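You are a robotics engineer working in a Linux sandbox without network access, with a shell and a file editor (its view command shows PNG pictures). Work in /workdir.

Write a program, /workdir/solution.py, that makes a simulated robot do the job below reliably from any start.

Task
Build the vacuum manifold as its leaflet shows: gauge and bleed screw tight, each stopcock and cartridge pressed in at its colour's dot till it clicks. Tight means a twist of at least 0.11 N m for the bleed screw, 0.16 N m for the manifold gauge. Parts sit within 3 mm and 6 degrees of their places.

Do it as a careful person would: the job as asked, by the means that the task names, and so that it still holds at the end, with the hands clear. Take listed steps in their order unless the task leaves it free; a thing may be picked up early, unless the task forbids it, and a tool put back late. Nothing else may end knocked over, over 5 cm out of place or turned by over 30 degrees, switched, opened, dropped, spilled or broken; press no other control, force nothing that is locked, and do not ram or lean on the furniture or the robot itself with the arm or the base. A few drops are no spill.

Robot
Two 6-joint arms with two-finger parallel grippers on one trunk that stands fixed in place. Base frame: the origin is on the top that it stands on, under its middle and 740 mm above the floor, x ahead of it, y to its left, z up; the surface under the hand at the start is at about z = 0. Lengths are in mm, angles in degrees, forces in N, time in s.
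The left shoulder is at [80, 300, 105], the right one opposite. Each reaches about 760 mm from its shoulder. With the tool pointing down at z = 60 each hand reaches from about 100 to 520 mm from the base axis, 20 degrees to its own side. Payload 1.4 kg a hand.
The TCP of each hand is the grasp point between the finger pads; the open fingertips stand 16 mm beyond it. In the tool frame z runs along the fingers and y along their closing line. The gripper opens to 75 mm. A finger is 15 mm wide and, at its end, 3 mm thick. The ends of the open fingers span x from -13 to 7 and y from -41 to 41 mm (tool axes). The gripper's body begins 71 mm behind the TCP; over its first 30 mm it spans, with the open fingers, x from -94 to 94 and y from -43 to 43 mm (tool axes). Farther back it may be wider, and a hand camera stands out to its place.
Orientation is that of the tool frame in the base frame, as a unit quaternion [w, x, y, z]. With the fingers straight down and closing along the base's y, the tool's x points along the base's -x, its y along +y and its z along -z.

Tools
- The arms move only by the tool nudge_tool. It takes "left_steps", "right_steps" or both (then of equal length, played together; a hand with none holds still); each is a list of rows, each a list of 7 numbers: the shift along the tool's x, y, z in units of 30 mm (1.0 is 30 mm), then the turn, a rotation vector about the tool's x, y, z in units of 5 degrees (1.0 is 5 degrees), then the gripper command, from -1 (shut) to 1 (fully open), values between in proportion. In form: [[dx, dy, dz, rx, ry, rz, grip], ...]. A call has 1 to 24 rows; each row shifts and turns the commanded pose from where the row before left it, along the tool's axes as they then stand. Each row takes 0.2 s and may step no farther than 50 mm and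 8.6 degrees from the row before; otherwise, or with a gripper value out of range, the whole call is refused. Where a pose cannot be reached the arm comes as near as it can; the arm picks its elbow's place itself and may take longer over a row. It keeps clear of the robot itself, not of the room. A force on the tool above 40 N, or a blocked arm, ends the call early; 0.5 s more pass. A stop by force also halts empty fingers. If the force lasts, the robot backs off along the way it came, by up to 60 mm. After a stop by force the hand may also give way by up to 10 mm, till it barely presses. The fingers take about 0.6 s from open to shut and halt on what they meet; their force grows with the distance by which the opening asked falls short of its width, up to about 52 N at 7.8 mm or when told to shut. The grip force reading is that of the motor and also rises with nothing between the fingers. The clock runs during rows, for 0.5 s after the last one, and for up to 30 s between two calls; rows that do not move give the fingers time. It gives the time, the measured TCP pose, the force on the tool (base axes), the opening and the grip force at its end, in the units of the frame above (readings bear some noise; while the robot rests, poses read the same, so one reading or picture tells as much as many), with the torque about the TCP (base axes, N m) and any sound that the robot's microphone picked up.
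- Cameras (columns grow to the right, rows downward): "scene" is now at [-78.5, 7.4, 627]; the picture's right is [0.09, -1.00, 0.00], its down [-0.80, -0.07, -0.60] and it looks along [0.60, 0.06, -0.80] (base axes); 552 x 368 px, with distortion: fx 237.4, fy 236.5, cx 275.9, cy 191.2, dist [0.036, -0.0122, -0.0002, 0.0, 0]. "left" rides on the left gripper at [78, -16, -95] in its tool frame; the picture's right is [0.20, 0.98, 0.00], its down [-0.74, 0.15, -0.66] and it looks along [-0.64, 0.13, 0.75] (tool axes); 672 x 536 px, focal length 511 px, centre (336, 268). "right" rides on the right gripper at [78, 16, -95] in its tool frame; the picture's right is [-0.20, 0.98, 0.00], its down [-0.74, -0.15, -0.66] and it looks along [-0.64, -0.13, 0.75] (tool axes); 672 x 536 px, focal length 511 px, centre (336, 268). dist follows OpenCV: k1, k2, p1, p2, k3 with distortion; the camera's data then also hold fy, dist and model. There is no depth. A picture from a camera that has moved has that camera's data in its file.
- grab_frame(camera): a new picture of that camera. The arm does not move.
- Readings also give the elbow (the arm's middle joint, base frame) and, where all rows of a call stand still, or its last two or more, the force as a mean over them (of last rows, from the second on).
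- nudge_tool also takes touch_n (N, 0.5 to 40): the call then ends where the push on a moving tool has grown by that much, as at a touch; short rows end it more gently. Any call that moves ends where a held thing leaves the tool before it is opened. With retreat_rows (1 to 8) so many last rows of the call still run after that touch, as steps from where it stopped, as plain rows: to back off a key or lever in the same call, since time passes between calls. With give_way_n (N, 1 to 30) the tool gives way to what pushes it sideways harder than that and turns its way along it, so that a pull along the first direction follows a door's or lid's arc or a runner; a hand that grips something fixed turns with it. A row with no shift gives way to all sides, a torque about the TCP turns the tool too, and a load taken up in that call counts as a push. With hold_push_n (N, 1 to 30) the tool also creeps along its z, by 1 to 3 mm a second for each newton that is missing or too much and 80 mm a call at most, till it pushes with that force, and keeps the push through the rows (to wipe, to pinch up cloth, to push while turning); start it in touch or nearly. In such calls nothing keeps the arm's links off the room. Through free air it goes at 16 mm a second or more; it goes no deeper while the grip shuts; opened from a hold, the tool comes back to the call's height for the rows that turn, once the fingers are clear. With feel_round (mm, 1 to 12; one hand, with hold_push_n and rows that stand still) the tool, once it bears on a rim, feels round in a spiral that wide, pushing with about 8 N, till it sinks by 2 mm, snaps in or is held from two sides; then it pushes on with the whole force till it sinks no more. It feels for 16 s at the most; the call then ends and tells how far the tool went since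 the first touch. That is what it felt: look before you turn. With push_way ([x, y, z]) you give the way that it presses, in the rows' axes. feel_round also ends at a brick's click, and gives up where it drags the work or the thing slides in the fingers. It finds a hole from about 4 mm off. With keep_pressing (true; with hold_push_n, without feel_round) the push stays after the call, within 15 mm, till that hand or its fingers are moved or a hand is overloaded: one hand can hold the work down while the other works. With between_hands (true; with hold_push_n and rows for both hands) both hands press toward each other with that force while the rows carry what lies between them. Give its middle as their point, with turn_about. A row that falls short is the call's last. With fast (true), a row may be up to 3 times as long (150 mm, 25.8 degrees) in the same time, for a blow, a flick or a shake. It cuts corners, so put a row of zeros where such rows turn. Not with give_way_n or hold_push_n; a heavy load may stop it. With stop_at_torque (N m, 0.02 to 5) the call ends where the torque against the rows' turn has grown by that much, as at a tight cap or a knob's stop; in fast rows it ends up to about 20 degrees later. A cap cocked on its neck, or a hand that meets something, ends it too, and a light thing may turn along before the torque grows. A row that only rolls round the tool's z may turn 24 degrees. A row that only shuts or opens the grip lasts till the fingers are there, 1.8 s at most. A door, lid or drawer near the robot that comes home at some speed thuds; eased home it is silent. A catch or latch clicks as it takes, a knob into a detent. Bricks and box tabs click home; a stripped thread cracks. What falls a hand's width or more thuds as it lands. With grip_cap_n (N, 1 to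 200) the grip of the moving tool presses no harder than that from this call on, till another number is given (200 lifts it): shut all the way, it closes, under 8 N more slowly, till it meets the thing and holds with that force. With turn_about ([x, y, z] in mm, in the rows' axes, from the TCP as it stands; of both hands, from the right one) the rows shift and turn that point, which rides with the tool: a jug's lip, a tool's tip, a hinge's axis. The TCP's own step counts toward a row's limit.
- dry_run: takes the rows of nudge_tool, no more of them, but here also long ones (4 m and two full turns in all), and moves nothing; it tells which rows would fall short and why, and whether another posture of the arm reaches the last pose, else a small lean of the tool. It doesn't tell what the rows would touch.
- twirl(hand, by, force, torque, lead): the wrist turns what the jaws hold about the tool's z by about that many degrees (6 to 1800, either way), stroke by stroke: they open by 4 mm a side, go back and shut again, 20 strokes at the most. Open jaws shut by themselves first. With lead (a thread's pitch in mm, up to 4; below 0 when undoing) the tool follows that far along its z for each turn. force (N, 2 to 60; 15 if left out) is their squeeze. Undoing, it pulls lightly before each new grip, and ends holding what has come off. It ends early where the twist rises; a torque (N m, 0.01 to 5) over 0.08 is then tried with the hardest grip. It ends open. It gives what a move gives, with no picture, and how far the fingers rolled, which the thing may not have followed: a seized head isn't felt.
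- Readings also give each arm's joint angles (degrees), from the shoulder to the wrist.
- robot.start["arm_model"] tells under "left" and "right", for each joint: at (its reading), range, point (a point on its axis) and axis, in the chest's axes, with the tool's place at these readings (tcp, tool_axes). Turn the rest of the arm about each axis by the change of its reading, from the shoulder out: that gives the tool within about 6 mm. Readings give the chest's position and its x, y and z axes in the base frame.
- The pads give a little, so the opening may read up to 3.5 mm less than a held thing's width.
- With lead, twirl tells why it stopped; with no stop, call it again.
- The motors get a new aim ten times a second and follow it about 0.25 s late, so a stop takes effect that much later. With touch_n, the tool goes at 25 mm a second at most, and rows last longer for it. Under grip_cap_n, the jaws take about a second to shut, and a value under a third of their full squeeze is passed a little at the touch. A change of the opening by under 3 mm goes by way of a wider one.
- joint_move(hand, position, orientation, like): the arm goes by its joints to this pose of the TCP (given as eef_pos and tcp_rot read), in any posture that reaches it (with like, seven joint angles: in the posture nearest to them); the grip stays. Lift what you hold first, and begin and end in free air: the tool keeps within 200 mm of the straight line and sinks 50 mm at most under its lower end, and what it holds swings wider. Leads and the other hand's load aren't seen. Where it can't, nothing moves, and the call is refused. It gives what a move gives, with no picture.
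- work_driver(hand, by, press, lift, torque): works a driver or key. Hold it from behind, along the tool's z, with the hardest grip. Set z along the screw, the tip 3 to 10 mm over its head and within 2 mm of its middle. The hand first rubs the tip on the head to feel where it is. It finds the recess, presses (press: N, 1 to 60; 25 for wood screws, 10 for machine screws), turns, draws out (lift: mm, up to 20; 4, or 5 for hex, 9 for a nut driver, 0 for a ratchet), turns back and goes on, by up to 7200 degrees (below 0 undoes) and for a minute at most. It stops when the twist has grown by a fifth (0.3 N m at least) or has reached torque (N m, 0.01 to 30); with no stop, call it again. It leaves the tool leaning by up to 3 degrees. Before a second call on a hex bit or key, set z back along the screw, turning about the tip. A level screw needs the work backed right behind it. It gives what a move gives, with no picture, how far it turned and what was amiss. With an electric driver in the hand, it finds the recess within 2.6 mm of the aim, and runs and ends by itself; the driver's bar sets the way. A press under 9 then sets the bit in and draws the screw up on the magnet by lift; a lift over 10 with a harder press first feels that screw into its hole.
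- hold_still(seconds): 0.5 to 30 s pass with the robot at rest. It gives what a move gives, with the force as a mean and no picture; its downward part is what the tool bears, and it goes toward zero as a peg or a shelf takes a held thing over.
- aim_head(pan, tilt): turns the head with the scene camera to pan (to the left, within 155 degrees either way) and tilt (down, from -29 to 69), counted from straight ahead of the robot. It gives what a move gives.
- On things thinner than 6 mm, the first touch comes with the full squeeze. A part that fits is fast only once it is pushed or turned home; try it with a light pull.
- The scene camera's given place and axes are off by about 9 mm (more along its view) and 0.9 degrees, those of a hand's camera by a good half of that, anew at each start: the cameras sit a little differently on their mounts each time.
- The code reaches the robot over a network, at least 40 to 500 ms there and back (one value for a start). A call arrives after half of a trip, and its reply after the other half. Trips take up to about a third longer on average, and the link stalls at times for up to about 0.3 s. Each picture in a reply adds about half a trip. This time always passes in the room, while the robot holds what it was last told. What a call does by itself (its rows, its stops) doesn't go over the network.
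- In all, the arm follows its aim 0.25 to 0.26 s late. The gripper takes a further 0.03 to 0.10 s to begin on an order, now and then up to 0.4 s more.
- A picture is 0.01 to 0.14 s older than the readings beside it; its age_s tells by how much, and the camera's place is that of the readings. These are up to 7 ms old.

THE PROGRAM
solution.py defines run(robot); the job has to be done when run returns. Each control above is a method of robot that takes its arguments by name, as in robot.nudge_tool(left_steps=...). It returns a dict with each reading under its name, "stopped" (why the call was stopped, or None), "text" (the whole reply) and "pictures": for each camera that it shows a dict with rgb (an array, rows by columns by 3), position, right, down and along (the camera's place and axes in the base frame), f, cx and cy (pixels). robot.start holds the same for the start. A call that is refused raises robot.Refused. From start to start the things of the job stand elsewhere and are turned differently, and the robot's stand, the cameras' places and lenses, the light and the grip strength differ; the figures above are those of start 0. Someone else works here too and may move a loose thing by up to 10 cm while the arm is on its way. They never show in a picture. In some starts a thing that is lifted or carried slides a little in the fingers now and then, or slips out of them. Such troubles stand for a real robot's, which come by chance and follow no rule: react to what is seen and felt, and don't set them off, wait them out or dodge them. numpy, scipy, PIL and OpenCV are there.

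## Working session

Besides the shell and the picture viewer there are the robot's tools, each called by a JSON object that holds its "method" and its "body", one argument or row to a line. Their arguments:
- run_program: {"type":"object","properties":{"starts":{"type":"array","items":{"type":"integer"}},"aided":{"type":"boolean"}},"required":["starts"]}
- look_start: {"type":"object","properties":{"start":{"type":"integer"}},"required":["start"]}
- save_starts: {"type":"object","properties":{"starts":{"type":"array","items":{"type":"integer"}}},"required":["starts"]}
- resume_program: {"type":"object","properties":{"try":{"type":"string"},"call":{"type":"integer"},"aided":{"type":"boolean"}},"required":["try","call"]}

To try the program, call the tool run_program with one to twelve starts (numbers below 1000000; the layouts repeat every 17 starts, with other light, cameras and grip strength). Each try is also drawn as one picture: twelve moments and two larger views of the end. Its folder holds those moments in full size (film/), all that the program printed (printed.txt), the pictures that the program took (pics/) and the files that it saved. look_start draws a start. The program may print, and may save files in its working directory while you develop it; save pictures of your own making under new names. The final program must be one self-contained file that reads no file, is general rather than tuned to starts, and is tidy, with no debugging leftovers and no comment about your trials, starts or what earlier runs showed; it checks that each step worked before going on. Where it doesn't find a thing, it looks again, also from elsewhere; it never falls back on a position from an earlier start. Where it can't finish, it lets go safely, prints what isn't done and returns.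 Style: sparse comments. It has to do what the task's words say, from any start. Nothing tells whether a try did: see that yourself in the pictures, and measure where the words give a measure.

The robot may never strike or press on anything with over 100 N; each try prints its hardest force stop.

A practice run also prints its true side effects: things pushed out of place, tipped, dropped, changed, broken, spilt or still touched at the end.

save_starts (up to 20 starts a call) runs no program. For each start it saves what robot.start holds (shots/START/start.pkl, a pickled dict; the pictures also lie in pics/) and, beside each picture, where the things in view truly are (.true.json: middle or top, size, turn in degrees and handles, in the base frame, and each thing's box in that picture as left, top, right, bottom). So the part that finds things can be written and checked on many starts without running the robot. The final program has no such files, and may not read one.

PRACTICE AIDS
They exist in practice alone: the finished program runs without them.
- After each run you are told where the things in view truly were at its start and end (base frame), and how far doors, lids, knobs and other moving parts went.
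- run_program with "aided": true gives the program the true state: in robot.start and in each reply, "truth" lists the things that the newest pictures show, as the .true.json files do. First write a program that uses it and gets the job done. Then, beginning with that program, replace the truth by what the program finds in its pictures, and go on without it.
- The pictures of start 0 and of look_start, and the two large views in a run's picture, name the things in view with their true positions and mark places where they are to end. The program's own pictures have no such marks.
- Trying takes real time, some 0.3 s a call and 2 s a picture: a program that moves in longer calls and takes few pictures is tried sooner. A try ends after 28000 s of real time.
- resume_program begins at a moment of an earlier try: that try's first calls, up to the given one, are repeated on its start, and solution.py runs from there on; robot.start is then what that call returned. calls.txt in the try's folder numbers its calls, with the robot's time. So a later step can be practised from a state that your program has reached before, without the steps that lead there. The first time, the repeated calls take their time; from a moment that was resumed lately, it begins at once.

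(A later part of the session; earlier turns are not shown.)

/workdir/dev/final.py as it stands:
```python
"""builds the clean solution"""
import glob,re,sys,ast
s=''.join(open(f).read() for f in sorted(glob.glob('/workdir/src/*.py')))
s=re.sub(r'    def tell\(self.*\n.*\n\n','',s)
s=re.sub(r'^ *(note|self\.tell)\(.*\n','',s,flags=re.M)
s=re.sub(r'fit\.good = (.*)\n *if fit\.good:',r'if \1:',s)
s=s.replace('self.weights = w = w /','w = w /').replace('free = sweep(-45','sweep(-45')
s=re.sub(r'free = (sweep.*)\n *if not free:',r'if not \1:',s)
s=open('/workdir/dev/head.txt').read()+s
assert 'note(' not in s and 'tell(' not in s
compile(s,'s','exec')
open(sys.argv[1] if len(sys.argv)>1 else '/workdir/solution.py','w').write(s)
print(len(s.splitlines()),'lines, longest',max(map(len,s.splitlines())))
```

{"method": "run_program", "body": {
  "starts": [112,116,123,117],
  "aided": true
}}

```text
start 112: the program ran to its end; ended at 466 s after 224 calls; force stops 0; side effects: none; picture: runs/029_start112/film.png
truly, at the start (base frame, mm): manifold base middle [253.0, 30.0, 9.0], turned -88.0 degrees; vial insert middle [139.0, -48.0, 9.0], turned -80.0 degrees; amber vial middle [275.0, 324.0, 32.0], turned -53.0 degrees; amber vial middle [306.0, 283.0, 32.0], turned -53.0 degrees; amber vial middle [313.0, 353.0, 32.0], turned -53.0 degrees; amber vial middle [344.0, 312.0, 32.0], turned -53.0 degrees; manifold chamber middle [459.0, -77.0, 37.0], turned -90.0 degrees; manifold lid middle [361.0, 33.0, 9.0], turned -92.0 degrees; bleed screw middle [224.0, 285.0, 26.0], turned -53.0 degrees; manifold gauge middle [256.0, 244.0, 33.0], turned -53.0 degrees; red stopcock middle [312.0, -174.0, 31.0], turned -105.0 degrees; yellow stopcock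 middle [227.0, -151.0, 31.0], turned -105.0 degrees; green stopcock middle [354.0, -185.0, 31.0], turned -105.0 degrees; blue stopcock middle [269.0, -162.0, 31.0], turned -105.0 degrees; red cartridge middle [261.0, -210.0, 40.0], turned -105.0 degrees; yellow cartridge middle [347.0, -232.0, 40.0], turned -105.0 degrees
truly, at the end (base frame, mm): manifold base middle [253.0, 30.0, 9.0], turned -88.0 degrees; vial insert middle [139.0, -48.0, 9.0], turned -80.0 degrees; amber vial middle [306.0, 283.0, 32.0], turned -53.0 degrees; amber vial middle [344.0, 312.0, 32.0], turned -53.0 degrees; manifold chamber middle [253.0, 30.0, 48.0], turned -88.0 degrees; manifold lid middle [254.0, 30.0, 87.0], turned -88.0 degrees; bleed screw middle [255.0, -19.0, 105.0], turned -58.0 degrees; manifold gauge middle [257.0, -68.0, 111.0], turned -139.0 degrees; red stopcock middle [312.0, -174.0, 31.0], turned -105.0 degrees; yellow stopcock middle [227.0, -151.0, 31.0], turned -105.0 degrees; green stopcock middle [354.0, -185.0, 31.0], turned -105.0 degrees; blue stopcock middle [269.0, -162.0, 31.0], turned -105.0 degrees; red cartridge middle [261.0, -210.0, 40.0], turned -105.0 degrees; yellow cartridge middle [347.0, -232.0, 40.0], turned -105.0 degrees; green cartridge middle [219.0, -199.0, 40.0], turned -105.0 degrees; blue cartridge middle [304.0, -221.0, 40.0], turned -105.0 degrees
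[43] TEST0; trying again
[68] TEST; trying again
[79] TEST; trying again
[90] TEST; trying again

start 116: the program ran to its end; ended at 424 s after 227 calls; force stops 0; side effects: none; picture: runs/029_start116/film.png
truly, at the start (base frame, mm): manifold base middle [303.0, -18.0, 9.0], turned -89.0 degrees; vial insert middle [192.0, -106.0, 9.0], turned -88.0 degrees; amber vial middle [277.0, 264.0, 32.0], turned -56.0 degrees; amber vial middle [306.0, 221.0, 32.0], turned -56.0 degrees; amber vial middle [317.0, 291.0, 32.0], turned -56.0 degrees; amber vial middle [346.0, 247.0, 32.0], turned -56.0 degrees; manifold chamber middle [510.0, 6.0, 37.0], turned -88.0 degrees; manifold lid middle [427.0, -51.0, 9.0], turned -90.0 degrees; bleed screw middle [224.0, 228.0, 26.0], turned -56.0 degrees; manifold gauge middle [253.0, 185.0, 33.0], turned -56.0 degrees; red stopcock middle [350.0, -273.0, 31.0], turned -102.0 degrees; yellow stopcock middle [264.0, -254.0, 31.0], turned -102.0 degrees; green stopcock middle [393.0, -282.0, 31.0], turned -102.0 degrees; blue stopcock middle [307.0, -263.0, 31.0], turned -102.0 degrees; red cartridge middle [301.0, -311.0, 40.0], turned -102.0 degrees; yellow cartridge middle [387.0, -330.0, 40.0], turned -102.0 degrees
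truly, at the end (base frame, mm): manifold base middle [303.0, -18.0, 9.0], turned -89.0 degrees; vial insert middle [192.0, -106.0, 9.0], turned -88.0 degrees; amber vial middle [317.0, 291.0, 32.0], turned -56.0 degrees; manifold chamber middle [303.0, -18.0, 48.0], turned -89.0 degrees; manifold lid middle [304.0, -18.0, 87.0], turned -89.0 degrees; bleed screw middle [304.0, -67.0, 105.0], turned -40.0 degrees; manifold gauge middle [305.0, -116.0, 111.0], turned -110.0 degrees; red stopcock middle [350.0, -273.0, 31.0], turned -102.0 degrees; yellow stopcock middle [264.0, -254.0, 31.0], turned -102.0 degrees; green stopcock middle [393.0, -282.0, 31.0], turned -102.0 degrees; blue stopcock middle [307.0, -263.0, 31.0], turned -102.0 degrees; red cartridge middle [301.0, -311.0, 40.0], turned -102.0 degrees; yellow cartridge middle [387.0, -330.0, 40.0], turned -102.0 degrees; green cartridge middle [258.0, -302.0, 40.0], turned -102.0 degrees; blue cartridge middle [344.0, -321.0, 40.0], turned -102.0 degrees; cartridge stand middle [328.0, -293.0, 14.0], turned -102.0 degrees
[50] TEST0; trying again
[76] TEST; trying again
[87] TEST; trying again
[97] TEST; trying again

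start 123: the program ran to its end; ended at 430 s after 233 calls; force stops 0; side effects: none; picture: runs/029_start123/film.png
truly, at the start (base frame, mm): manifold base middle [305.0, -53.0, 9.0], turned -87.0 degrees; vial insert middle [197.0, -2.0, 9.0], turned -93.0 degrees; amber vial middle [358.0, 229.0, 32.0], turned -85.0 degrees; amber vial middle [362.0, 177.0, 32.0], turned -85.0 degrees; amber vial middle [406.0, 232.0, 32.0], turned -85.0 degrees; amber vial middle [410.0, 181.0, 32.0], turned -85.0 degrees; manifold chamber middle [520.0, -112.0, 37.0], turned -93.0 degrees; manifold lid middle [412.0, -8.0, 9.0], turned -93.0 degrees; bleed screw middle [294.0, 223.0, 26.0], turned -85.0 degrees; manifold gauge middle [299.0, 172.0, 33.0], turned -85.0 degrees; red stopcock middle [331.0, -252.0, 31.0], turned -75.0 degrees; yellow stopcock middle [246.0, -275.0, 31.0], turned -75.0 degrees; green stopcock middle [373.0, -240.0, 31.0], turned -75.0 degrees; blue stopcock middle [288.0, -263.0, 31.0], turned -75.0 degrees; red cartridge middle [305.0, -309.0, 40.0], turned -75.0 degrees; yellow cartridge middle [390.0, -285.0, 40.0], turned -75.0 degrees
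truly, at the end (base frame, mm): manifold base middle [305.0, -53.0, 9.0], turned -87.0 degrees; vial insert middle [197.0, -2.0, 9.0], turned -93.0 degrees; amber vial middle [362.0, 177.0, 32.0], turned -85.0 degrees; manifold chamber middle [305.0, -53.0, 48.0], turned -86.0 degrees; manifold lid middle [305.0, -53.0, 87.0], turned -87.0 degrees; bleed screw middle [308.0, -102.0, 105.0], turned -65.0 degrees; manifold gauge middle [311.0, -151.0, 111.0], turned -116.0 degrees; red stopcock middle [331.0, -252.0, 31.0], turned -75.0 degrees; yellow stopcock middle [246.0, -275.0, 31.0], turned -75.0 degrees; green stopcock middle [373.0, -240.0, 31.0], turned -75.0 degrees; blue stopcock middle [288.0, -263.0, 31.0], turned -75.0 degrees; red cartridge middle [305.0, -309.0, 40.0], turned -75.0 degrees; yellow cartridge middle [390.0, -285.0, 40.0], turned -75.0 degrees; green cartridge middle [263.0, -320.0, 40.0], turned -75.0 degrees; blue cartridge middle [348.0, -297.0, 40.0], turned -75.0 degrees; cartridge stand middle [320.0, -280.0, 14.0], turned -75.0 degrees
[51] TEST0; trying again
[73] TEST; trying again
[83] TEST; trying again
[93] TEST; trying again

start 117: the program ran to its end; ended at 422 s after 219 calls; force stops 0; side effects: none; picture: runs/029_start117/film.png
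truly, at the start (base frame, mm): manifold base middle [259.0, 24.0, 9.0], turned -90.0 degrees; vial insert middle [137.0, 26.0, 9.0], turned -107.0 degrees; amber vial middle [292.0, 283.0, 32.0], turned -98.0 degrees; amber vial middle [284.0, 231.0, 32.0], turned -98.0 degrees; amber vial middle [339.0, 276.0, 32.0], turned -98.0 degrees; amber vial middle [332.0, 225.0, 32.0], turned -98.0 degrees; manifold chamber middle [457.0, 30.0, 37.0], turned -96.0 degrees; manifold lid middle [354.0, 21.0, 9.0], turned -89.0 degrees; bleed screw middle [228.0, 292.0, 26.0], turned -98.0 degrees; manifold gauge middle [221.0, 240.0, 33.0], turned -98.0 degrees; red stopcock middle [284.0, -192.0, 31.0], turned -110.0 degrees; yellow stopcock middle [201.0, -162.0, 31.0], turned -110.0 degrees; green stopcock middle [325.0, -207.0, 31.0], turned -110.0 degrees; blue stopcock middle [242.0, -177.0, 31.0], turned -110.0 degrees; red cartridge middle [230.0, -224.0, 40.0], turned -110.0 degrees; yellow cartridge middle [313.0, -253.0, 40.0], turned -110.0 degrees
truly, at the end (base frame, mm): manifold base middle [259.0, 24.0, 9.0], turned -90.0 degrees; vial insert middle [137.0, 26.0, 9.0], turned -107.0 degrees; amber vial middle [284.0, 231.0, 32.0], turned -98.0 degrees; amber vial middle [339.0, 276.0, 32.0], turned -98.0 degrees; amber vial middle [332.0, 225.0, 32.0], turned -98.0 degrees; manifold chamber middle [258.0, 24.0, 48.0], turned -90.0 degrees; manifold lid middle [259.0, 24.0, 87.0], turned -90.0 degrees; bleed screw middle [259.0, -25.0, 105.0], turned 150.0 degrees; manifold gauge middle [259.0, -74.0, 111.0], turned -180.0 degrees; red stopcock middle [284.0, -192.0, 31.0], turned -110.0 degrees; yellow stopcock middle [201.0, -162.0, 31.0], turned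 -110.0 degrees; green stopcock middle [325.0, -207.0, 31.0], turned -110.0 degrees; blue stopcock middle [242.0, -177.0, 31.0], turned -110.0 degrees; red cartridge middle [230.0, -224.0, 40.0], turned -110.0 degrees; yellow cartridge middle [313.0, -253.0, 40.0], turned -110.0 degrees; green cartridge middle [189.0, -209.0, 40.0], turned -110.0 degrees
[45] TEST0; trying again
[69] TEST; trying again
[79] TEST; trying again
[89] TEST; trying again
```

```bash
cd /workdir; for d in runs/029*; do echo == $d; cat $d/printed.txt | tail -20; done
```

```text
== runs/029_start112
[43] TEST0; trying again
[68] TEST; trying again
[79] TEST; trying again
[90] TEST; trying again
== runs/029_start116
[50] TEST0; trying again
[76] TEST; trying again
[87] TEST; trying again
[97] TEST; trying again
== runs/029_start117
[45] TEST0; trying again
[69] TEST; trying again
[79] TEST; trying again
[89] TEST; trying again
== runs/029_start123
[51] TEST0; trying again
[73] TEST; trying again
[83] TEST; trying again
[93] TEST; trying again
```

```bash
cd /workdir; cp -r src old/src_14; python dev/final.py; wc -l solution.py; time OMP_NUM_THREADS=1 timeout 100 python dev/smoke.py 4; cp solution.py old/final_2.py; diff old/final_1.py old/final_2.py; grep -nE "DBG|note\(|checkpoint|pickle|open\(|truth" solution.py | head
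```

```text
2297 lines, longest 129
2297 solution.py
1572,1575c1572,1576
<         # The clear chamber shows poorly from afar.
<         chamber = self.named['chamber']
<         if not any(self.look(arm, chamber, 25 * -arm.sign) for arm in self.nearest(chamber.pose.p)):
<             chamber.lose()
---
>         self.measure(self.named['chamber'])  # being clear, it shows poorly from afar
> 
>     def measure(self, part):
>         if not any(self.look(arm, part, 25 * -arm.sign) for arm in self.nearest(part.pose.p)):
>             part.lose()
1720a1722,1730
>     @contextlib.contextmanager
>     def minding(self, part, arm, weight=1.):
>         """Holds it against an arm if it does not get to the part."""
>         try:
>             yield
>         except Trouble:
>             self.balked[part, arm] += weight
>             raise
> 
1725,1727c1735,1736
<         self.balked[part, arm] += 1
<         arm.travel(backed(part.pose @ grasp, hold.lift + 10))
<         self.balked[part, arm] -= 1
---
>         with self.minding(part, arm):
>             arm.travel(backed(part.pose @ grasp, hold.lift + 10))
1735c1744,1745
<         arm.line(backed(part.pose @ grasp, 18))
---
>         with self.minding(part, arm, .3):
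>             arm.line(backed(part.pose @ grasp, 18))
1740,1741c1750,1752
<         arm.settle(backed(part.pose @ grasp, 18), 3, 1)
<         self.close_on(part, arm, grasp, steep)
---
>         with self.minding(part, arm, .3):
>             arm.settle(backed(part.pose @ grasp, 18), 3, 1)
>             self.close_on(part, arm, grasp, steep)
1853c1864
<         """Poses for a part on the bare table: lying with its top away from an arm, or else as it is."""
---
>         """Poses for a part on the bare table: where a long one stood, lying with its top away from an arm, or as it is."""
1856c1867,1870
<         rest = self.homes[part] if part.kind in FITS and part.parent in self.world.arms else part.pose
---
>         feet, rest = [arm.chain.points[0][:2] for arm in self.world.arms], part.pose
>         if part.kind in FITS and part.parent in self.world.arms:
>             rest = self.homes[part]
>             yield rest
1861a1876
>             poses = (pose for pose in poses if cdist(feet, (pose @ part.shape.skin)[:, :2]).min() > 130)
1864,1865d1878
<         if rest is self.homes.get(part) and part.parent:
<             yield rest
1970c1983
<         home = inside if step.tight else max(2.2, .3 * step.depth)
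---
>         home = 2.7 if step.tight else 1.3 if part.kind in ('chamber', 'lid') else max(2.2, .3 * step.depth)
1979a1993,1994
>             if step.tight and self.height(part, parent, seat) > 1.8:
>                 self.inspect(arm, parent, helpers)
1994a2010,2011
>         if part.kind == 'lid' and part not in self.glance(arm):  # it may have slid between the pads on its way in
>             part.loosen([6, 1, 2, 1, 1, 1])
2252a2270,2272
>                 if attempt and part.kind == 'chamber' and part.parent is None and part in self.world.things:
>                     part.slide(6)
>                     self.measure(part)
smoke ok

real	0m41.553s
user	0m40.668s
sys	0m2.061s
```

{"method": "run_program", "body": {
  "starts": [124,125,126,127,128,129,130,131,132,133]
}}

```text
start 124: the program ran to its end; ended at 1256 s after 624 calls; force stops 0; side effects: none; picture: runs/030_start124/film.png
truly, at the start (base frame, mm): manifold base middle [314.0, 25.0, 9.0], turned -91.0 degrees; vial insert middle [197.0, -3.0, 9.0], turned -81.0 degrees; amber vial middle [315.0, 282.0, 32.0], turned -121.0 degrees; amber vial middle [288.0, 237.0, 32.0], turned -121.0 degrees; amber vial middle [356.0, 257.0, 32.0], turned -121.0 degrees; amber vial middle [329.0, 212.0, 32.0], turned -121.0 degrees; manifold chamber middle [498.0, -30.0, 37.0], turned -84.0 degrees; manifold lid middle [412.0, 20.0, 9.0], turned -90.0 degrees; bleed screw middle [260.0, 314.0, 26.0], turned -121.0 degrees; manifold gauge middle [233.0, 270.0, 33.0], turned -121.0 degrees; red stopcock middle [329.0, -241.0, 31.0], turned -104.0 degrees; yellow stopcock middle [243.0, -219.0, 31.0], turned -104.0 degrees; green stopcock middle [371.0, -252.0, 31.0], turned -104.0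 degrees; blue stopcock middle [286.0, -230.0, 31.0], turned -104.0 degrees; red cartridge middle [278.0, -278.0, 40.0], turned -104.0 degrees; yellow cartridge middle [364.0, -299.0, 40.0], turned -104.0 degrees
truly, at the end (base frame, mm): manifold base middle [314.0, 25.0, 9.0], turned -91.0 degrees; vial insert middle [315.0, 70.0, 20.0], turned -91.0 degrees; amber vial middle [315.0, 51.0, 39.0], turned 179.0 degrees; amber vial middle [314.0, 16.0, 39.0], turned -142.0 degrees; amber vial middle [316.0, 124.0, 39.0], turned 150.0 degrees; amber vial middle [316.0, 89.0, 39.0], turned -51.0 degrees; manifold chamber middle [314.0, 25.0, 48.0], turned -91.0 degrees; manifold lid middle [314.0, 25.0, 87.0], turned -91.0 degrees; bleed screw middle [313.0, -24.0, 99.0], turned 159.0 degrees; manifold gauge middle [312.0, -73.0, 107.0], turned -111.0 degrees; red stopcock middle [311.0, 124.0, 98.0], turned -91.0 degrees; yellow stopcock middle [311.0, 88.0, 98.0], turned -91.0 degrees; green stopcock middle [310.0, 52.0, 98.0], turned -91.0 degrees; blue stopcock middle [309.0, 16.0, 98.0], turned -91.0 degrees; red cartridge middle [316.0, 124.0, 148.0], turned -11.0 degrees; yellow cartridge middle [315.0, 88.0, 148.0], turned -21.0 degrees
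The manifold is built.

start 125: the program ran to its end; ended at 1343 s after 617 calls; force stops 0; side effects: none; picture: runs/030_start125/film.png
truly, at the start (base frame, mm): manifold base middle [313.0, 14.0, 9.0], turned -91.0 degrees; vial insert middle [196.0, 54.0, 9.0], turned -77.0 degrees; amber vial middle [434.0, 281.0, 32.0], turned -100.0 degrees; amber vial middle [425.0, 230.0, 32.0], turned -100.0 degrees; amber vial middle [481.0, 273.0, 32.0], turned -100.0 degrees; amber vial middle [472.0, 221.0, 32.0], turned -100.0 degrees; manifold chamber middle [502.0, 56.0, 37.0], turned -95.0 degrees; manifold lid middle [405.0, -36.0, 9.0], turned -91.0 degrees; bleed screw middle [371.0, 292.0, 26.0], turned -100.0 degrees; manifold gauge middle [362.0, 241.0, 33.0], turned -100.0 degrees; red stopcock middle [365.0, -218.0, 31.0], turned -92.0 degrees; yellow stopcock middle [277.0, -216.0, 31.0], turned -92.0 degrees; green stopcock middle [408.0, -219.0, 31.0], turned -92.0 degrees; blue stopcock middle [321.0, -217.0, 31.0], turned -92.0 degrees; red cartridge middle [324.0, -265.0, 40.0], turned -92.0 degrees; yellow cartridge middle [412.0, -267.0, 40.0], turned -92.0 degrees
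truly, at the end (base frame, mm): manifold base middle [313.0, 14.0, 9.0], turned -91.0 degrees; vial insert middle [315.0, 60.0, 20.0], turned -91.0 degrees; amber vial middle [315.0, 43.0, 39.0], turned 169.0 degrees; amber vial middle [314.0, 6.0, 39.0], turned -131.0 degrees; amber vial middle [315.0, 114.0, 39.0], turned 168.0 degrees; amber vial middle [315.0, 78.0, 39.0], turned 169.0 degrees; manifold chamber middle [313.0, 15.0, 48.0], turned -91.0 degrees; manifold lid middle [313.0, 14.0, 87.0], turned -91.0 degrees; bleed screw middle [312.0, -35.0, 99.0], turned 149.0 degrees; manifold gauge middle [312.0, -84.0, 107.0], turned -141.0 degrees; red stopcock middle [310.0, 113.0, 98.0], turned -91.0 degrees; yellow stopcock middle [310.0, 77.0, 98.0], turned -91.0 degrees; green stopcock middle [309.0, 41.0, 98.0], turned -91.0 degrees; blue stopcock middle [309.0, 5.0, 98.0], turned -91.0 degrees; red cartridge middle [315.0, 113.0, 148.0], turned -41.0 degrees; yellow cartridge middle [314.0, 77.0, 148.0], turned -30.0 degrees
The manifold is built.

start 126: the program ran to its end; ended at 1350 s after 641 calls; force stops 0; side effects: none; picture: runs/030_start126/film.png
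truly, at the start (base frame, mm): manifold base middle [314.0, -4.0, 9.0], turned -91.0 degrees; vial insert middle [189.0, 33.0, 9.0], turned -81.0 degrees; amber vial middle [385.0, 273.0, 32.0], turned -104.0 degrees; amber vial middle [372.0, 223.0, 32.0], turned -104.0 degrees; amber vial middle [431.0, 261.0, 32.0], turned -104.0 degrees; amber vial middle [418.0, 211.0, 32.0], turned -104.0 degrees; manifold chamber middle [506.0, 3.0, 37.0], turned -80.0 degrees; manifold lid middle [412.0, -8.0, 9.0], turned -91.0 degrees; bleed screw middle [323.0, 289.0, 26.0], turned -104.0 degrees; manifold gauge middle [310.0, 239.0, 33.0], turned -104.0 degrees; red stopcock middle [292.0, -275.0, 31.0], turned -55.0 degrees; yellow stopcock middle [220.0, -326.0, 31.0], turned -55.0 degrees; green stopcock middle [328.0, -249.0, 31.0], turned -55.0 degrees; blue stopcock middle [256.0, -300.0, 31.0], turned -55.0 degrees; red cartridge middle [287.0, -337.0, 40.0], turned -55.0 degrees; yellow cartridge middle [359.0, -286.0, 40.0], turned -55.0 degrees
truly, at the end (base frame, mm): manifold base middle [314.0, -4.0, 9.0], turned -91.0 degrees; vial insert middle [316.0, 42.0, 20.0], turned -91.0 degrees; amber vial middle [316.0, 23.0, 39.0], turned 179.0 degrees; amber vial middle [314.0, -12.0, 39.0], turned -141.0 degrees; amber vial middle [317.0, 96.0, 39.0], turned -51.0 degrees; amber vial middle [317.0, 59.0, 39.0], turned 179.0 degrees; manifold chamber middle [314.0, -3.0, 48.0], turned -91.0 degrees; manifold lid middle [314.0, -2.0, 87.0], turned -91.0 degrees; bleed screw middle [313.0, -51.0, 99.0], turned 148.0 degrees; manifold gauge middle [312.0, -100.0, 107.0], turned -142.0 degrees; red stopcock middle [312.0, 97.0, 98.0], turned -91.0 degrees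; yellow stopcock middle [311.0, 61.0, 98.0], turned -92.0 degrees; green stopcock middle [310.0, 25.0, 98.0], turned -91.0 degrees; blue stopcock middle [309.0, -11.0, 98.0], turned -92.0 degrees; red cartridge middle [316.0, 97.0, 148.0], turned -11.0 degrees; yellow cartridge middle [315.0, 61.0, 148.0], turned 8.0 degrees
The manifold is built.

start 127: the program ran to its end; ended at 1347 s after 626 calls; force stops 0; side effects: none; picture: runs/030_start127/film.png
truly, at the start (base frame, mm): manifold base middle [300.0, -24.0, 9.0], turned -91.0 degrees; vial insert middle [182.0, -5.0, 9.0], turned -62.0 degrees; amber vial middle [258.0, 247.0, 32.0], turned -79.0 degrees; amber vial middle [268.0, 196.0, 32.0], turned -79.0 degrees; amber vial middle [305.0, 256.0, 32.0], turned -79.0 degrees; amber vial middle [315.0, 205.0, 32.0], turned -79.0 degrees; manifold chamber middle [517.0, -30.0, 37.0], turned -92.0 degrees; manifold lid middle [411.0, -3.0, 9.0], turned -87.0 degrees; bleed screw middle [195.0, 234.0, 26.0], turned -79.0 degrees; manifold gauge middle [205.0, 183.0, 33.0], turned -79.0 degrees; red stopcock middle [339.0, -227.0, 31.0], turned -107.0 degrees; yellow stopcock middle [255.0, -200.0, 31.0], turned -107.0 degrees; green stopcock middle [381.0, -240.0, 31.0], turned -107.0 degrees; blue stopcock middle [297.0, -213.0, 31.0], turned -107.0 degrees; red cartridge middle [287.0, -261.0, 40.0], turned -107.0 degrees; yellow cartridge middle [371.0, -287.0, 40.0], turned -107.0 degrees
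truly, at the end (base frame, mm): manifold base middle [300.0, -24.0, 9.0], turned -91.0 degrees; vial insert middle [302.0, 21.0, 20.0], turned -91.0 degrees; amber vial middle [301.0, 4.0, 39.0], turned 179.0 degrees; amber vial middle [301.0, -33.0, 39.0], turned -111.0 degrees; amber vial middle [303.0, 76.0, 39.0], turned -21.0 degrees; amber vial middle [302.0, 39.0, 39.0], turned -151.0 degrees; manifold chamber middle [301.0, -24.0, 48.0], turned -91.0 degrees; manifold lid middle [300.0, -23.0, 87.0], turned -91.0 degrees; bleed screw middle [299.0, -72.0, 99.0], turned -21.0 degrees; manifold gauge middle [298.0, -121.0, 107.0], turned -152.0 degrees; red stopcock middle [298.0, 76.0, 98.0], turned -91.0 degrees; yellow stopcock middle [297.0, 40.0, 98.0], turned -91.0 degrees; green stopcock middle [297.0, 4.0, 98.0], turned -91.0 degrees; blue stopcock middle [296.0, -32.0, 98.0], turned -91.0 degrees; red cartridge middle [303.0, 76.0, 148.0], turned -51.0 degrees; yellow cartridge middle [302.0, 40.0, 148.0], turned -11.0 degrees
The manifold is built.

start 128: the program ran to its end; ended at 1303 s after 614 calls; force stops 0; side effects: none; picture: runs/030_start128/film.png
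truly, at the start (base frame, mm): manifold base middle [317.0, -37.0, 9.0], turned -88.0 degrees; vial insert middle [205.0, -82.0, 9.0], turned -60.0 degrees; amber vial middle [303.0, 233.0, 32.0], turned -105.0 degrees; amber vial middle [289.0, 183.0, 32.0], turned -105.0 degrees; amber vial middle [349.0, 220.0, 32.0], turned -105.0 degrees; amber vial middle [336.0, 170.0, 32.0], turned -105.0 degrees; manifold chamber middle [512.0, -43.0, 37.0], turned -81.0 degrees; manifold lid middle [412.0, -30.0, 9.0], turned -90.0 degrees; bleed screw middle [241.0, 250.0, 26.0], turned -105.0 degrees; manifold gauge middle [227.0, 200.0, 33.0], turned -105.0 degrees; red stopcock middle [492.0, -220.0, 31.0], turned -92.0 degrees; yellow stopcock middle [404.0, -218.0, 31.0], turned -92.0 degrees; green stopcock middle [536.0, -221.0, 31.0], turned -92.0 degrees; blue stopcock middle [448.0, -219.0, 31.0], turned -92.0 degrees; red cartridge middle [451.0, -267.0, 40.0], turned -92.0 degrees; yellow cartridge middle [539.0, -269.0, 40.0], turned -92.0 degrees
truly, at the end (base frame, mm): manifold base middle [317.0, -37.0, 9.0], turned -88.0 degrees; vial insert middle [315.0, 8.0, 20.0], turned -88.0 degrees; amber vial middle [316.0, -9.0, 39.0], turned -178.0 degrees; amber vial middle [317.0, -45.0, 39.0], turned -128.0 degrees; amber vial middle [313.0, 62.0, 39.0], turned -178.0 degrees; amber vial middle [314.0, 26.0, 39.0], turned -156.0 degrees; manifold chamber middle [317.0, -37.0, 48.0], turned -89.0 degrees; manifold lid middle [317.0, -38.0, 87.0], turned -89.0 degrees; bleed screw middle [318.0, -87.0, 99.0], turned 141.0 degrees; manifold gauge middle [319.0, -136.0, 107.0], turned -179.0 degrees; red stopcock middle [310.0, 61.0, 98.0], turned -88.0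 degrees; yellow stopcock middle [311.0, 25.0, 98.0], turned -89.0 degrees; green stopcock middle [312.0, -11.0, 98.0], turned -89.0 degrees; blue stopcock middle [312.0, -47.0, 98.0], turned -89.0 degrees; red cartridge middle [315.0, 61.0, 148.0], turned -39.0 degrees; yellow cartridge middle [315.0, 25.0, 148.0], turned -8.0 degrees
The manifold is built.

start 129: the program ran to its end; ended at 1396 s after 643 calls; force stops 0; side effects: none; picture: runs/030_start129/film.png
truly, at the start (base frame, mm): manifold base middle [253.0, 30.0, 9.0], turned -88.0 degrees; vial insert middle [139.0, -48.0, 9.0], turned -80.0 degrees; amber vial middle [275.0, 324.0, 32.0], turned -53.0 degrees; amber vial middle [306.0, 283.0, 32.0], turned -53.0 degrees; amber vial middle [313.0, 353.0, 32.0], turned -53.0 degrees; amber vial middle [344.0, 312.0, 32.0], turned -53.0 degrees; manifold chamber middle [459.0, -77.0, 37.0], turned -90.0 degrees; manifold lid middle [361.0, 33.0, 9.0], turned -92.0 degrees; bleed screw middle [224.0, 285.0, 26.0], turned -53.0 degrees; manifold gauge middle [256.0, 244.0, 33.0], turned -53.0 degrees; red stopcock middle [312.0, -174.0, 31.0], turned -105.0 degrees; yellow stopcock middle [227.0, -151.0, 31.0], turned -105.0 degrees; green stopcock middle [354.0, -185.0, 31.0], turned -105.0 degrees; blue stopcock middle [269.0, -162.0, 31.0], turned -105.0 degrees; red cartridge middle [261.0, -210.0, 40.0], turned -105.0 degrees; yellow cartridge middle [347.0, -232.0, 40.0], turned -105.0 degrees
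truly, at the end (base frame, mm): manifold base middle [253.0, 30.0, 9.0], turned -88.0 degrees; vial insert middle [252.0, 75.0, 20.0], turned -88.0 degrees; manifold chamber middle [253.0, 31.0, 48.0], turned -89.0 degrees; manifold lid middle [253.0, 31.0, 87.0], turned -89.0 degrees; bleed screw middle [254.0, -18.0, 99.0], turned -59.0 degrees; manifold gauge middle [255.0, -67.0, 107.0], turned -139.0 degrees; red stopcock middle [246.0, 130.0, 98.0], turned -88.0 degrees; yellow stopcock middle [247.0, 94.0, 98.0], turned -87.0 degrees; green stopcock middle [248.0, 58.0, 98.0], turned -89.0 degrees; blue stopcock middle [249.0, 22.0, 98.0], turned -88.0 degrees; red cartridge middle [251.0, 130.0, 148.0], turned -38.0 degrees; yellow cartridge middle [252.0, 94.0, 148.0], turned -28.0 degrees; green cartridge middle [252.0, 58.0, 148.0], turned -88.0 degrees; blue cartridge middle [253.0, 22.0, 148.0], turned -28.0 degrees; vial stand middle [284.0, 298.0, 11.0], turned -53.0 degrees; cartridge stand middle [289.0, -192.0, 14.0], turned -105.0 degrees
the right arm fell short; trying again
The manifold is built.

start 130: the program ran to its end; ended at 1376 s after 643 calls; force stops 0; side effects: none; picture: runs/030_start130/film.png
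truly, at the start (base frame, mm): manifold base middle [268.0, 9.0, 9.0], turned -88.0 degrees; vial insert middle [122.0, 12.0, 9.0], turned -107.0 degrees; amber vial middle [370.0, 277.0, 32.0], turned -120.0 degrees; amber vial middle [344.0, 232.0, 32.0], turned -120.0 degrees; amber vial middle [411.0, 253.0, 32.0], turned -120.0 degrees; amber vial middle [385.0, 208.0, 32.0], turned -120.0 degrees; manifold chamber middle [444.0, -83.0, 37.0], turned -93.0 degrees; manifold lid middle [362.0, 20.0, 9.0], turned -90.0 degrees; bleed screw middle [314.0, 309.0, 26.0], turned -120.0 degrees; manifold gauge middle [288.0, 264.0, 33.0], turned -120.0 degrees; red stopcock middle [318.0, -185.0, 31.0], turned -88.0 degrees; yellow stopcock middle [230.0, -188.0, 31.0], turned -88.0 degrees; green stopcock middle [362.0, -183.0, 31.0], turned -88.0 degrees; blue stopcock middle [274.0, -186.0, 31.0], turned -88.0 degrees; red cartridge middle [281.0, -234.0, 40.0], turned -88.0 degrees; yellow cartridge middle [368.0, -230.0, 40.0], turned -88.0 degrees
truly, at the end (base frame, mm): manifold base middle [268.0, 9.0, 9.0], turned -88.0 degrees; vial insert middle [267.0, 54.0, 20.0], turned -88.0 degrees; amber vial middle [267.0, 73.0, 39.0], turned 171.0 degrees; manifold chamber middle [268.0, 9.0, 48.0], turned -89.0 degrees; manifold lid middle [268.0, 9.0, 87.0], turned -89.0 degrees; bleed screw middle [269.0, -40.0, 99.0], turned 140.0 degrees; manifold gauge middle [270.0, -89.0, 107.0], turned -179.0 degrees; red stopcock middle [261.0, 108.0, 98.0], turned -89.0 degrees; yellow stopcock middle [262.0, 72.0, 98.0], turned -88.0 degrees; green stopcock middle [263.0, 36.0, 98.0], turned -88.0 degrees; blue stopcock middle [263.0, 0.0, 98.0], turned -88.0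 degrees; red cartridge middle [265.0, 108.0, 148.0], turned -29.0 degrees; yellow cartridge middle [266.0, 72.0, 148.0], turned -18.0 degrees; green cartridge middle [267.0, 36.0, 148.0], turned 13.0 degrees; blue cartridge middle [268.0, 0.0, 148.0], turned -18.0 degrees; vial stand middle [350.0, 259.0, 11.0], turned -120.0 degrees
The manifold is built.

start 131: the program ran to its end; ended at 1370 s after 651 calls; force stops 0; side effects: none; picture: runs/030_start131/film.png
truly, at the start (base frame, mm): manifold base middle [297.0, -34.0, 9.0], turned -90.0 degrees; vial insert middle [191.0, 19.0, 9.0], turned -106.0 degrees; amber vial middle [410.0, 227.0, 32.0], turned -118.0 degrees; amber vial middle [386.0, 181.0, 32.0], turned -118.0 degrees; amber vial middle [452.0, 205.0, 32.0], turned -118.0 degrees; amber vial middle [428.0, 159.0, 32.0], turned -118.0 degrees; manifold chamber middle [515.0, -19.0, 37.0], turned -82.0 degrees; manifold lid middle [412.0, -13.0, 9.0], turned -96.0 degrees; bleed screw middle [353.0, 257.0, 26.0], turned -118.0 degrees; manifold gauge middle [329.0, 211.0, 33.0], turned -118.0 degrees; red stopcock middle [342.0, -275.0, 31.0], turned -102.0 degrees; yellow stopcock middle [256.0, -256.0, 31.0], turned -102.0 degrees; green stopcock middle [385.0, -284.0, 31.0], turned -102.0 degrees; blue stopcock middle [299.0, -266.0, 31.0], turned -102.0 degrees; red cartridge middle [293.0, -313.0, 40.0], turned -102.0 degrees; yellow cartridge middle [379.0, -332.0, 40.0], turned -102.0 degrees
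truly, at the end (base frame, mm): manifold base middle [297.0, -34.0, 9.0], turned -90.0 degrees; vial insert middle [298.0, 11.0, 20.0], turned -90.0 degrees; amber vial middle [297.0, -7.0, 39.0], turned 169.0 degrees; amber vial middle [297.0, -43.0, 39.0], turned -160.0 degrees; amber vial middle [298.0, 64.0, 39.0], turned 150.0 degrees; amber vial middle [298.0, 28.0, 39.0], turned 180.0 degrees; manifold chamber middle [297.0, -34.0, 48.0], turned -90.0 degrees; manifold lid middle [297.0, -34.0, 87.0], turned -90.0 degrees; bleed screw middle [297.0, -83.0, 99.0], turned 139.0 degrees; manifold gauge middle [296.0, -132.0, 107.0], turned -160.0 degrees; red stopcock middle [293.0, 65.0, 98.0], turned -90.0 degrees; yellow stopcock middle [293.0, 29.0, 98.0], turned -89.0 degrees; green stopcock middle [293.0, -7.0, 98.0], turned -91.0 degrees; blue stopcock middle [292.0, -43.0, 98.0], turned -89.0 degrees; red cartridge middle [298.0, 65.0, 148.0], turned -30.0 degrees; yellow cartridge middle [297.0, 29.0, 148.0], turned -9.0 degrees
The manifold is built.

start 132: the program ran to its end; ended at 1299 s after 620 calls; force stops 0; side effects: none; picture: runs/030_start132/film.png
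truly, at the start (base frame, mm): manifold base middle [260.0, 33.0, 9.0], turned -85.0 degrees; vial insert middle [168.0, 56.0, 9.0], turned -87.0 degrees; amber vial middle [330.0, 267.0, 32.0], turned -96.0 degrees; amber vial middle [325.0, 215.0, 32.0], turned -96.0 degrees; amber vial middle [378.0, 262.0, 32.0], turned -96.0 degrees; amber vial middle [373.0, 210.0, 32.0], turned -96.0 degrees; manifold chamber middle [473.0, 59.0, 37.0], turned -94.0 degrees; manifold lid middle [369.0, 35.0, 9.0], turned -91.0 degrees; bleed screw middle [267.0, 273.0, 26.0], turned -96.0 degrees; manifold gauge middle [261.0, 221.0, 33.0], turned -96.0 degrees; red stopcock middle [267.0, -205.0, 31.0], turned -129.0 degrees; yellow stopcock middle [199.0, -149.0, 31.0], turned -129.0 degrees; green stopcock middle [301.0, -232.0, 31.0], turned -129.0 degrees; blue stopcock middle [233.0, -177.0, 31.0], turned -129.0 degrees; red cartridge middle [206.0, -217.0, 40.0], turned -129.0 degrees; yellow cartridge middle [274.0, -272.0, 40.0], turned -129.0 degrees
truly, at the end (base frame, mm): manifold base middle [260.0, 33.0, 9.0], turned -85.0 degrees; vial insert middle [256.0, 78.0, 20.0], turned -86.0 degrees; amber vial middle [257.0, 60.0, 39.0], turned -176.0 degrees; amber vial middle [260.0, 25.0, 39.0], turned -145.0 degrees; amber vial middle [252.0, 133.0, 39.0], turned -165.0 degrees; amber vial middle [255.0, 96.0, 39.0], turned -16.0 degrees; manifold chamber middle [260.0, 33.0, 48.0], turned -86.0 degrees; manifold lid middle [260.0, 33.0, 87.0], turned -85.0 degrees; bleed screw middle [263.0, -16.0, 99.0], turned 155.0 degrees; manifold gauge middle [267.0, -64.0, 107.0], turned -155.0 degrees; red stopcock middle [247.0, 132.0, 98.0], turned -86.0 degrees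; yellow stopcock middle [250.0, 96.0, 98.0], turned -86.0 degrees; green stopcock middle [253.0, 60.0, 98.0], turned -85.0 degrees; blue stopcock middle [256.0, 24.0, 98.0], turned -86.0 degrees; red cartridge middle [252.0, 132.0, 148.0], turned -6.0 degrees; yellow cartridge middle [255.0, 96.0, 148.0], turned -26.0 degrees
The manifold is built.

start 133: the program ran to its end; ended at 1310 s after 645 calls; force stops 0; side effects: none; picture: runs/030_start133/film.png
truly, at the start (base frame, mm): manifold base middle [303.0, -18.0, 9.0], turned -89.0 degrees; vial insert middle [192.0, -106.0, 9.0], turned -88.0 degrees; amber vial middle [277.0, 264.0, 32.0], turned -56.0 degrees; amber vial middle [306.0, 221.0, 32.0], turned -56.0 degrees; amber vial middle [317.0, 291.0, 32.0], turned -56.0 degrees; amber vial middle [346.0, 247.0, 32.0], turned -56.0 degrees; manifold chamber middle [510.0, 6.0, 37.0], turned -88.0 degrees; manifold lid middle [427.0, -51.0, 9.0], turned -90.0 degrees; bleed screw middle [224.0, 228.0, 26.0], turned -56.0 degrees; manifold gauge middle [253.0, 185.0, 33.0], turned -56.0 degrees; red stopcock middle [350.0, -273.0, 31.0], turned -102.0 degrees; yellow stopcock middle [264.0, -254.0, 31.0], turned -102.0 degrees; green stopcock middle [393.0, -282.0, 31.0], turned -102.0 degrees; blue stopcock middle [307.0, -263.0, 31.0], turned -102.0 degrees; red cartridge middle [301.0, -311.0, 40.0], turned -102.0 degrees; yellow cartridge middle [387.0, -330.0, 40.0], turned -102.0 degrees
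truly, at the end (base frame, mm): manifold base middle [303.0, -18.0, 9.0], turned -89.0 degrees; vial insert middle [303.0, 27.0, 20.0], turned -89.0 degrees; manifold chamber middle [303.0, -19.0, 48.0], turned -90.0 degrees; manifold lid middle [303.0, -18.0, 87.0], turned -90.0 degrees; bleed screw middle [303.0, -67.0, 99.0], turned -40.0 degrees; manifold gauge middle [304.0, -116.0, 107.0], turned -110.0 degrees; red stopcock middle [298.0, 81.0, 98.0], turned -90.0 degrees; yellow stopcock middle [298.0, 45.0, 98.0], turned -89.0 degrees; green stopcock middle [298.0, 9.0, 98.0], turned -90.0 degrees; blue stopcock middle [299.0, -27.0, 98.0], turned -90.0 degrees; red cartridge middle [302.0, 81.0, 148.0], turned -40.0 degrees; yellow cartridge middle [303.0, 45.0, 148.0], turned -9.0 degrees; green cartridge middle [303.0, 9.0, 148.0], turned 10.0 degrees; blue cartridge middle [303.0, -27.0, 148.0], turned 0.0 degrees; cartridge stand middle [328.0, -293.0, 14.0], turned -102.0 degrees; vial stand middle [285.0, 238.0, 11.0], turned -56.0 degrees
the left arm cannot reach [517.   9.  88.]; trying again
The manifold is built.
```

```bash
cd /workdir; for d in runs/030*; do echo == $d; cat $d/printed.txt | tail -20; done; cat dev/end.py
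```

```text
== runs/030_start124
The manifold is built.
== runs/030_start125
The manifold is built.
== runs/030_start126
The manifold is built.
== runs/030_start127
The manifold is built.
== runs/030_start128
The manifold is built.
== runs/030_start129
the right arm fell short; trying again
The manifold is built.
== runs/030_start130
The manifold is built.
== runs/030_start131
The manifold is built.
== runs/030_start132
The manifold is built.
== runs/030_start133
the left arm cannot reach [517.   9.  88.]; trying again
The manifold is built.
import pickle,glob,sys,re,numpy as np
for r in sorted(glob.glob('/workdir/runs/'+sys.argv[1])):
    log=pickle.load(open(r+'/log.pkl','rb'))[0]; T={}; snd=[]
    for n,name,k,rep in log:
        for t in rep.get('truth') or []: T[t['name']]=t
        for h in re.findall('^heard: (.*)',rep['text'],re.M): snd.append(f'{n}:{h}')
    print(r[-12:],' '.join('%s%s %g/%g'%(c[0],p[0],T[f'{c} {p}']['centre'][2],T[f'{c} {p}'].get('tilt',0)) for p in('stopcock','cartridge') for c in('red','yellow','green','blue')) if T else '')
    print('     ',' '.join(snd))
```

```bash
cd /workdir; ls runs/030_start124 runs/030_start124/film; ls runs/030_start124/pics | tail -8; grep -n -i "twirl" runs/030_start124/calls.txt | cut -c1-400 | head; tail -5 runs/030_start124/calls.txt | cut -c1-300; grep -n "def tighten" -A55 solution.py
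```

```text
runs/030_start124:
calls.txt
film
film.png
pics
printed.txt
solution.py

runs/030_start124/film:
00_0s.png
01_68s.png
02_107s.png
03_168s.png
04_256s.png
05_372s.png
06_488s.png
07_684s.png
08_834s.png
09_939s.png
10_1065s.png
11_1256s.png
651_right.json
651_right.png
654_right.json
654_right.png
657_right.json
657_right.png
667_right.json
667_right.png
620 1248.1 s nudge_tool
621 1248.1 s grab_frame
622 1251.5 s nudge_tool
623 1255.4 s nudge_tool
624 1256.2 s joint_move
2081:    def tighten(self, step):
2082-        part, hold = self.named[step.part], HOLDS[step.part]
2083-        costs = {(arm, pitch): pitch / 3 + norm(part.pose.p - arm.chain.points[0]) / 20
2084-                 + max(self.stance(arm, part, self.wrench(arm, step, pitch, roll), 3) for roll in (-STROKE, -40, 0, 40, STROKE))
2085-                 for arm in self.world.arms for pitch in (0, 8, 16, 24, 32)}
2086-        arm, pitch = min(costs, key=costs.get)
2087-        if costs[arm, pitch] == np.inf:
2088-            raise Trouble(f'no way to turn the {part.name}')
2089-
2090-        def sweep(start, end, pace=7.4, **options):
2091-            rolls = np.linspace(start, end, int(abs(end - start) / pace) + 2)[1:]
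2092-            return arm.follow(arm.angles([self.wrench(arm, step, pitch, roll) for roll in rolls]), **options)
2093-
2094-        def take(opening):
2095-            arm.grip(opening)
2096-            if arm.width < hold.width - 3.5:
2097-                raise Trouble(f'the fingers missed the {part.name}')
2098-
2099-        def let_go():
2100-            arm.opening = hold.width + 14
2101-            arm.command([arm.q] * 3)
2102-            return wrap(arm.bearing(part.pose.p) - arm.pose.yaw + 180)
2103-
2104-        def holds():
2105-            """Whether the knob bears a hard twist without giving way."""
2106-            for _ in range(45):
2107-                yielded, borne = arm.twist(-Z * .58), arm.reply[arm.side + '_wrist_torque'][2]
2108-                if yielded < .45 and borne > .32:
2109-                    return True
2110-                if yielded > 2 and borne < .12 or arm.slack(arm.q) < 1:
2111-                    break
2112-            return False
2113-
2114-        hover = raised(self.wrench(arm, step, pitch + 12, 0), 32)
2115-        self.park(self.other(arm), hover)
2116-        arm.opening = hold.width + 16
2117-        arm.travel(hover)
2118-        if part not in self.glance(arm, part):
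2119-            raise Trouble(f'the {part.name} is not where it was')
2120-        arm.line(self.wrench(arm, step, pitch, 0), 6)
2121-        self.glance(arm, part)
2122-        seat = Pose([*step.seat.p[:2], step.tight])
2123-        part.put(part.parent, Pose([*part.local.p[:2], step.tight]), [.4, .4, 2, .3, .3, .01])
2124-        roll, tight = 0, False
2125-        for _ in range(24):
2126-            sweep(roll, -STROKE)
2127-            take(hold.width - 4)
2128-            if not sweep(-STROKE, STROKE, stop_at_torque=.12):
2129-                sweep(let_go(), -45)
2130-                take(0)
2131-                sweep(-45, -3, 2, stop_at_torque=.25)
2132-                tight = holds()
2133-            roll = let_go()
2134-            if tight:
2135-                break
2136-        arm.line(hover)
```

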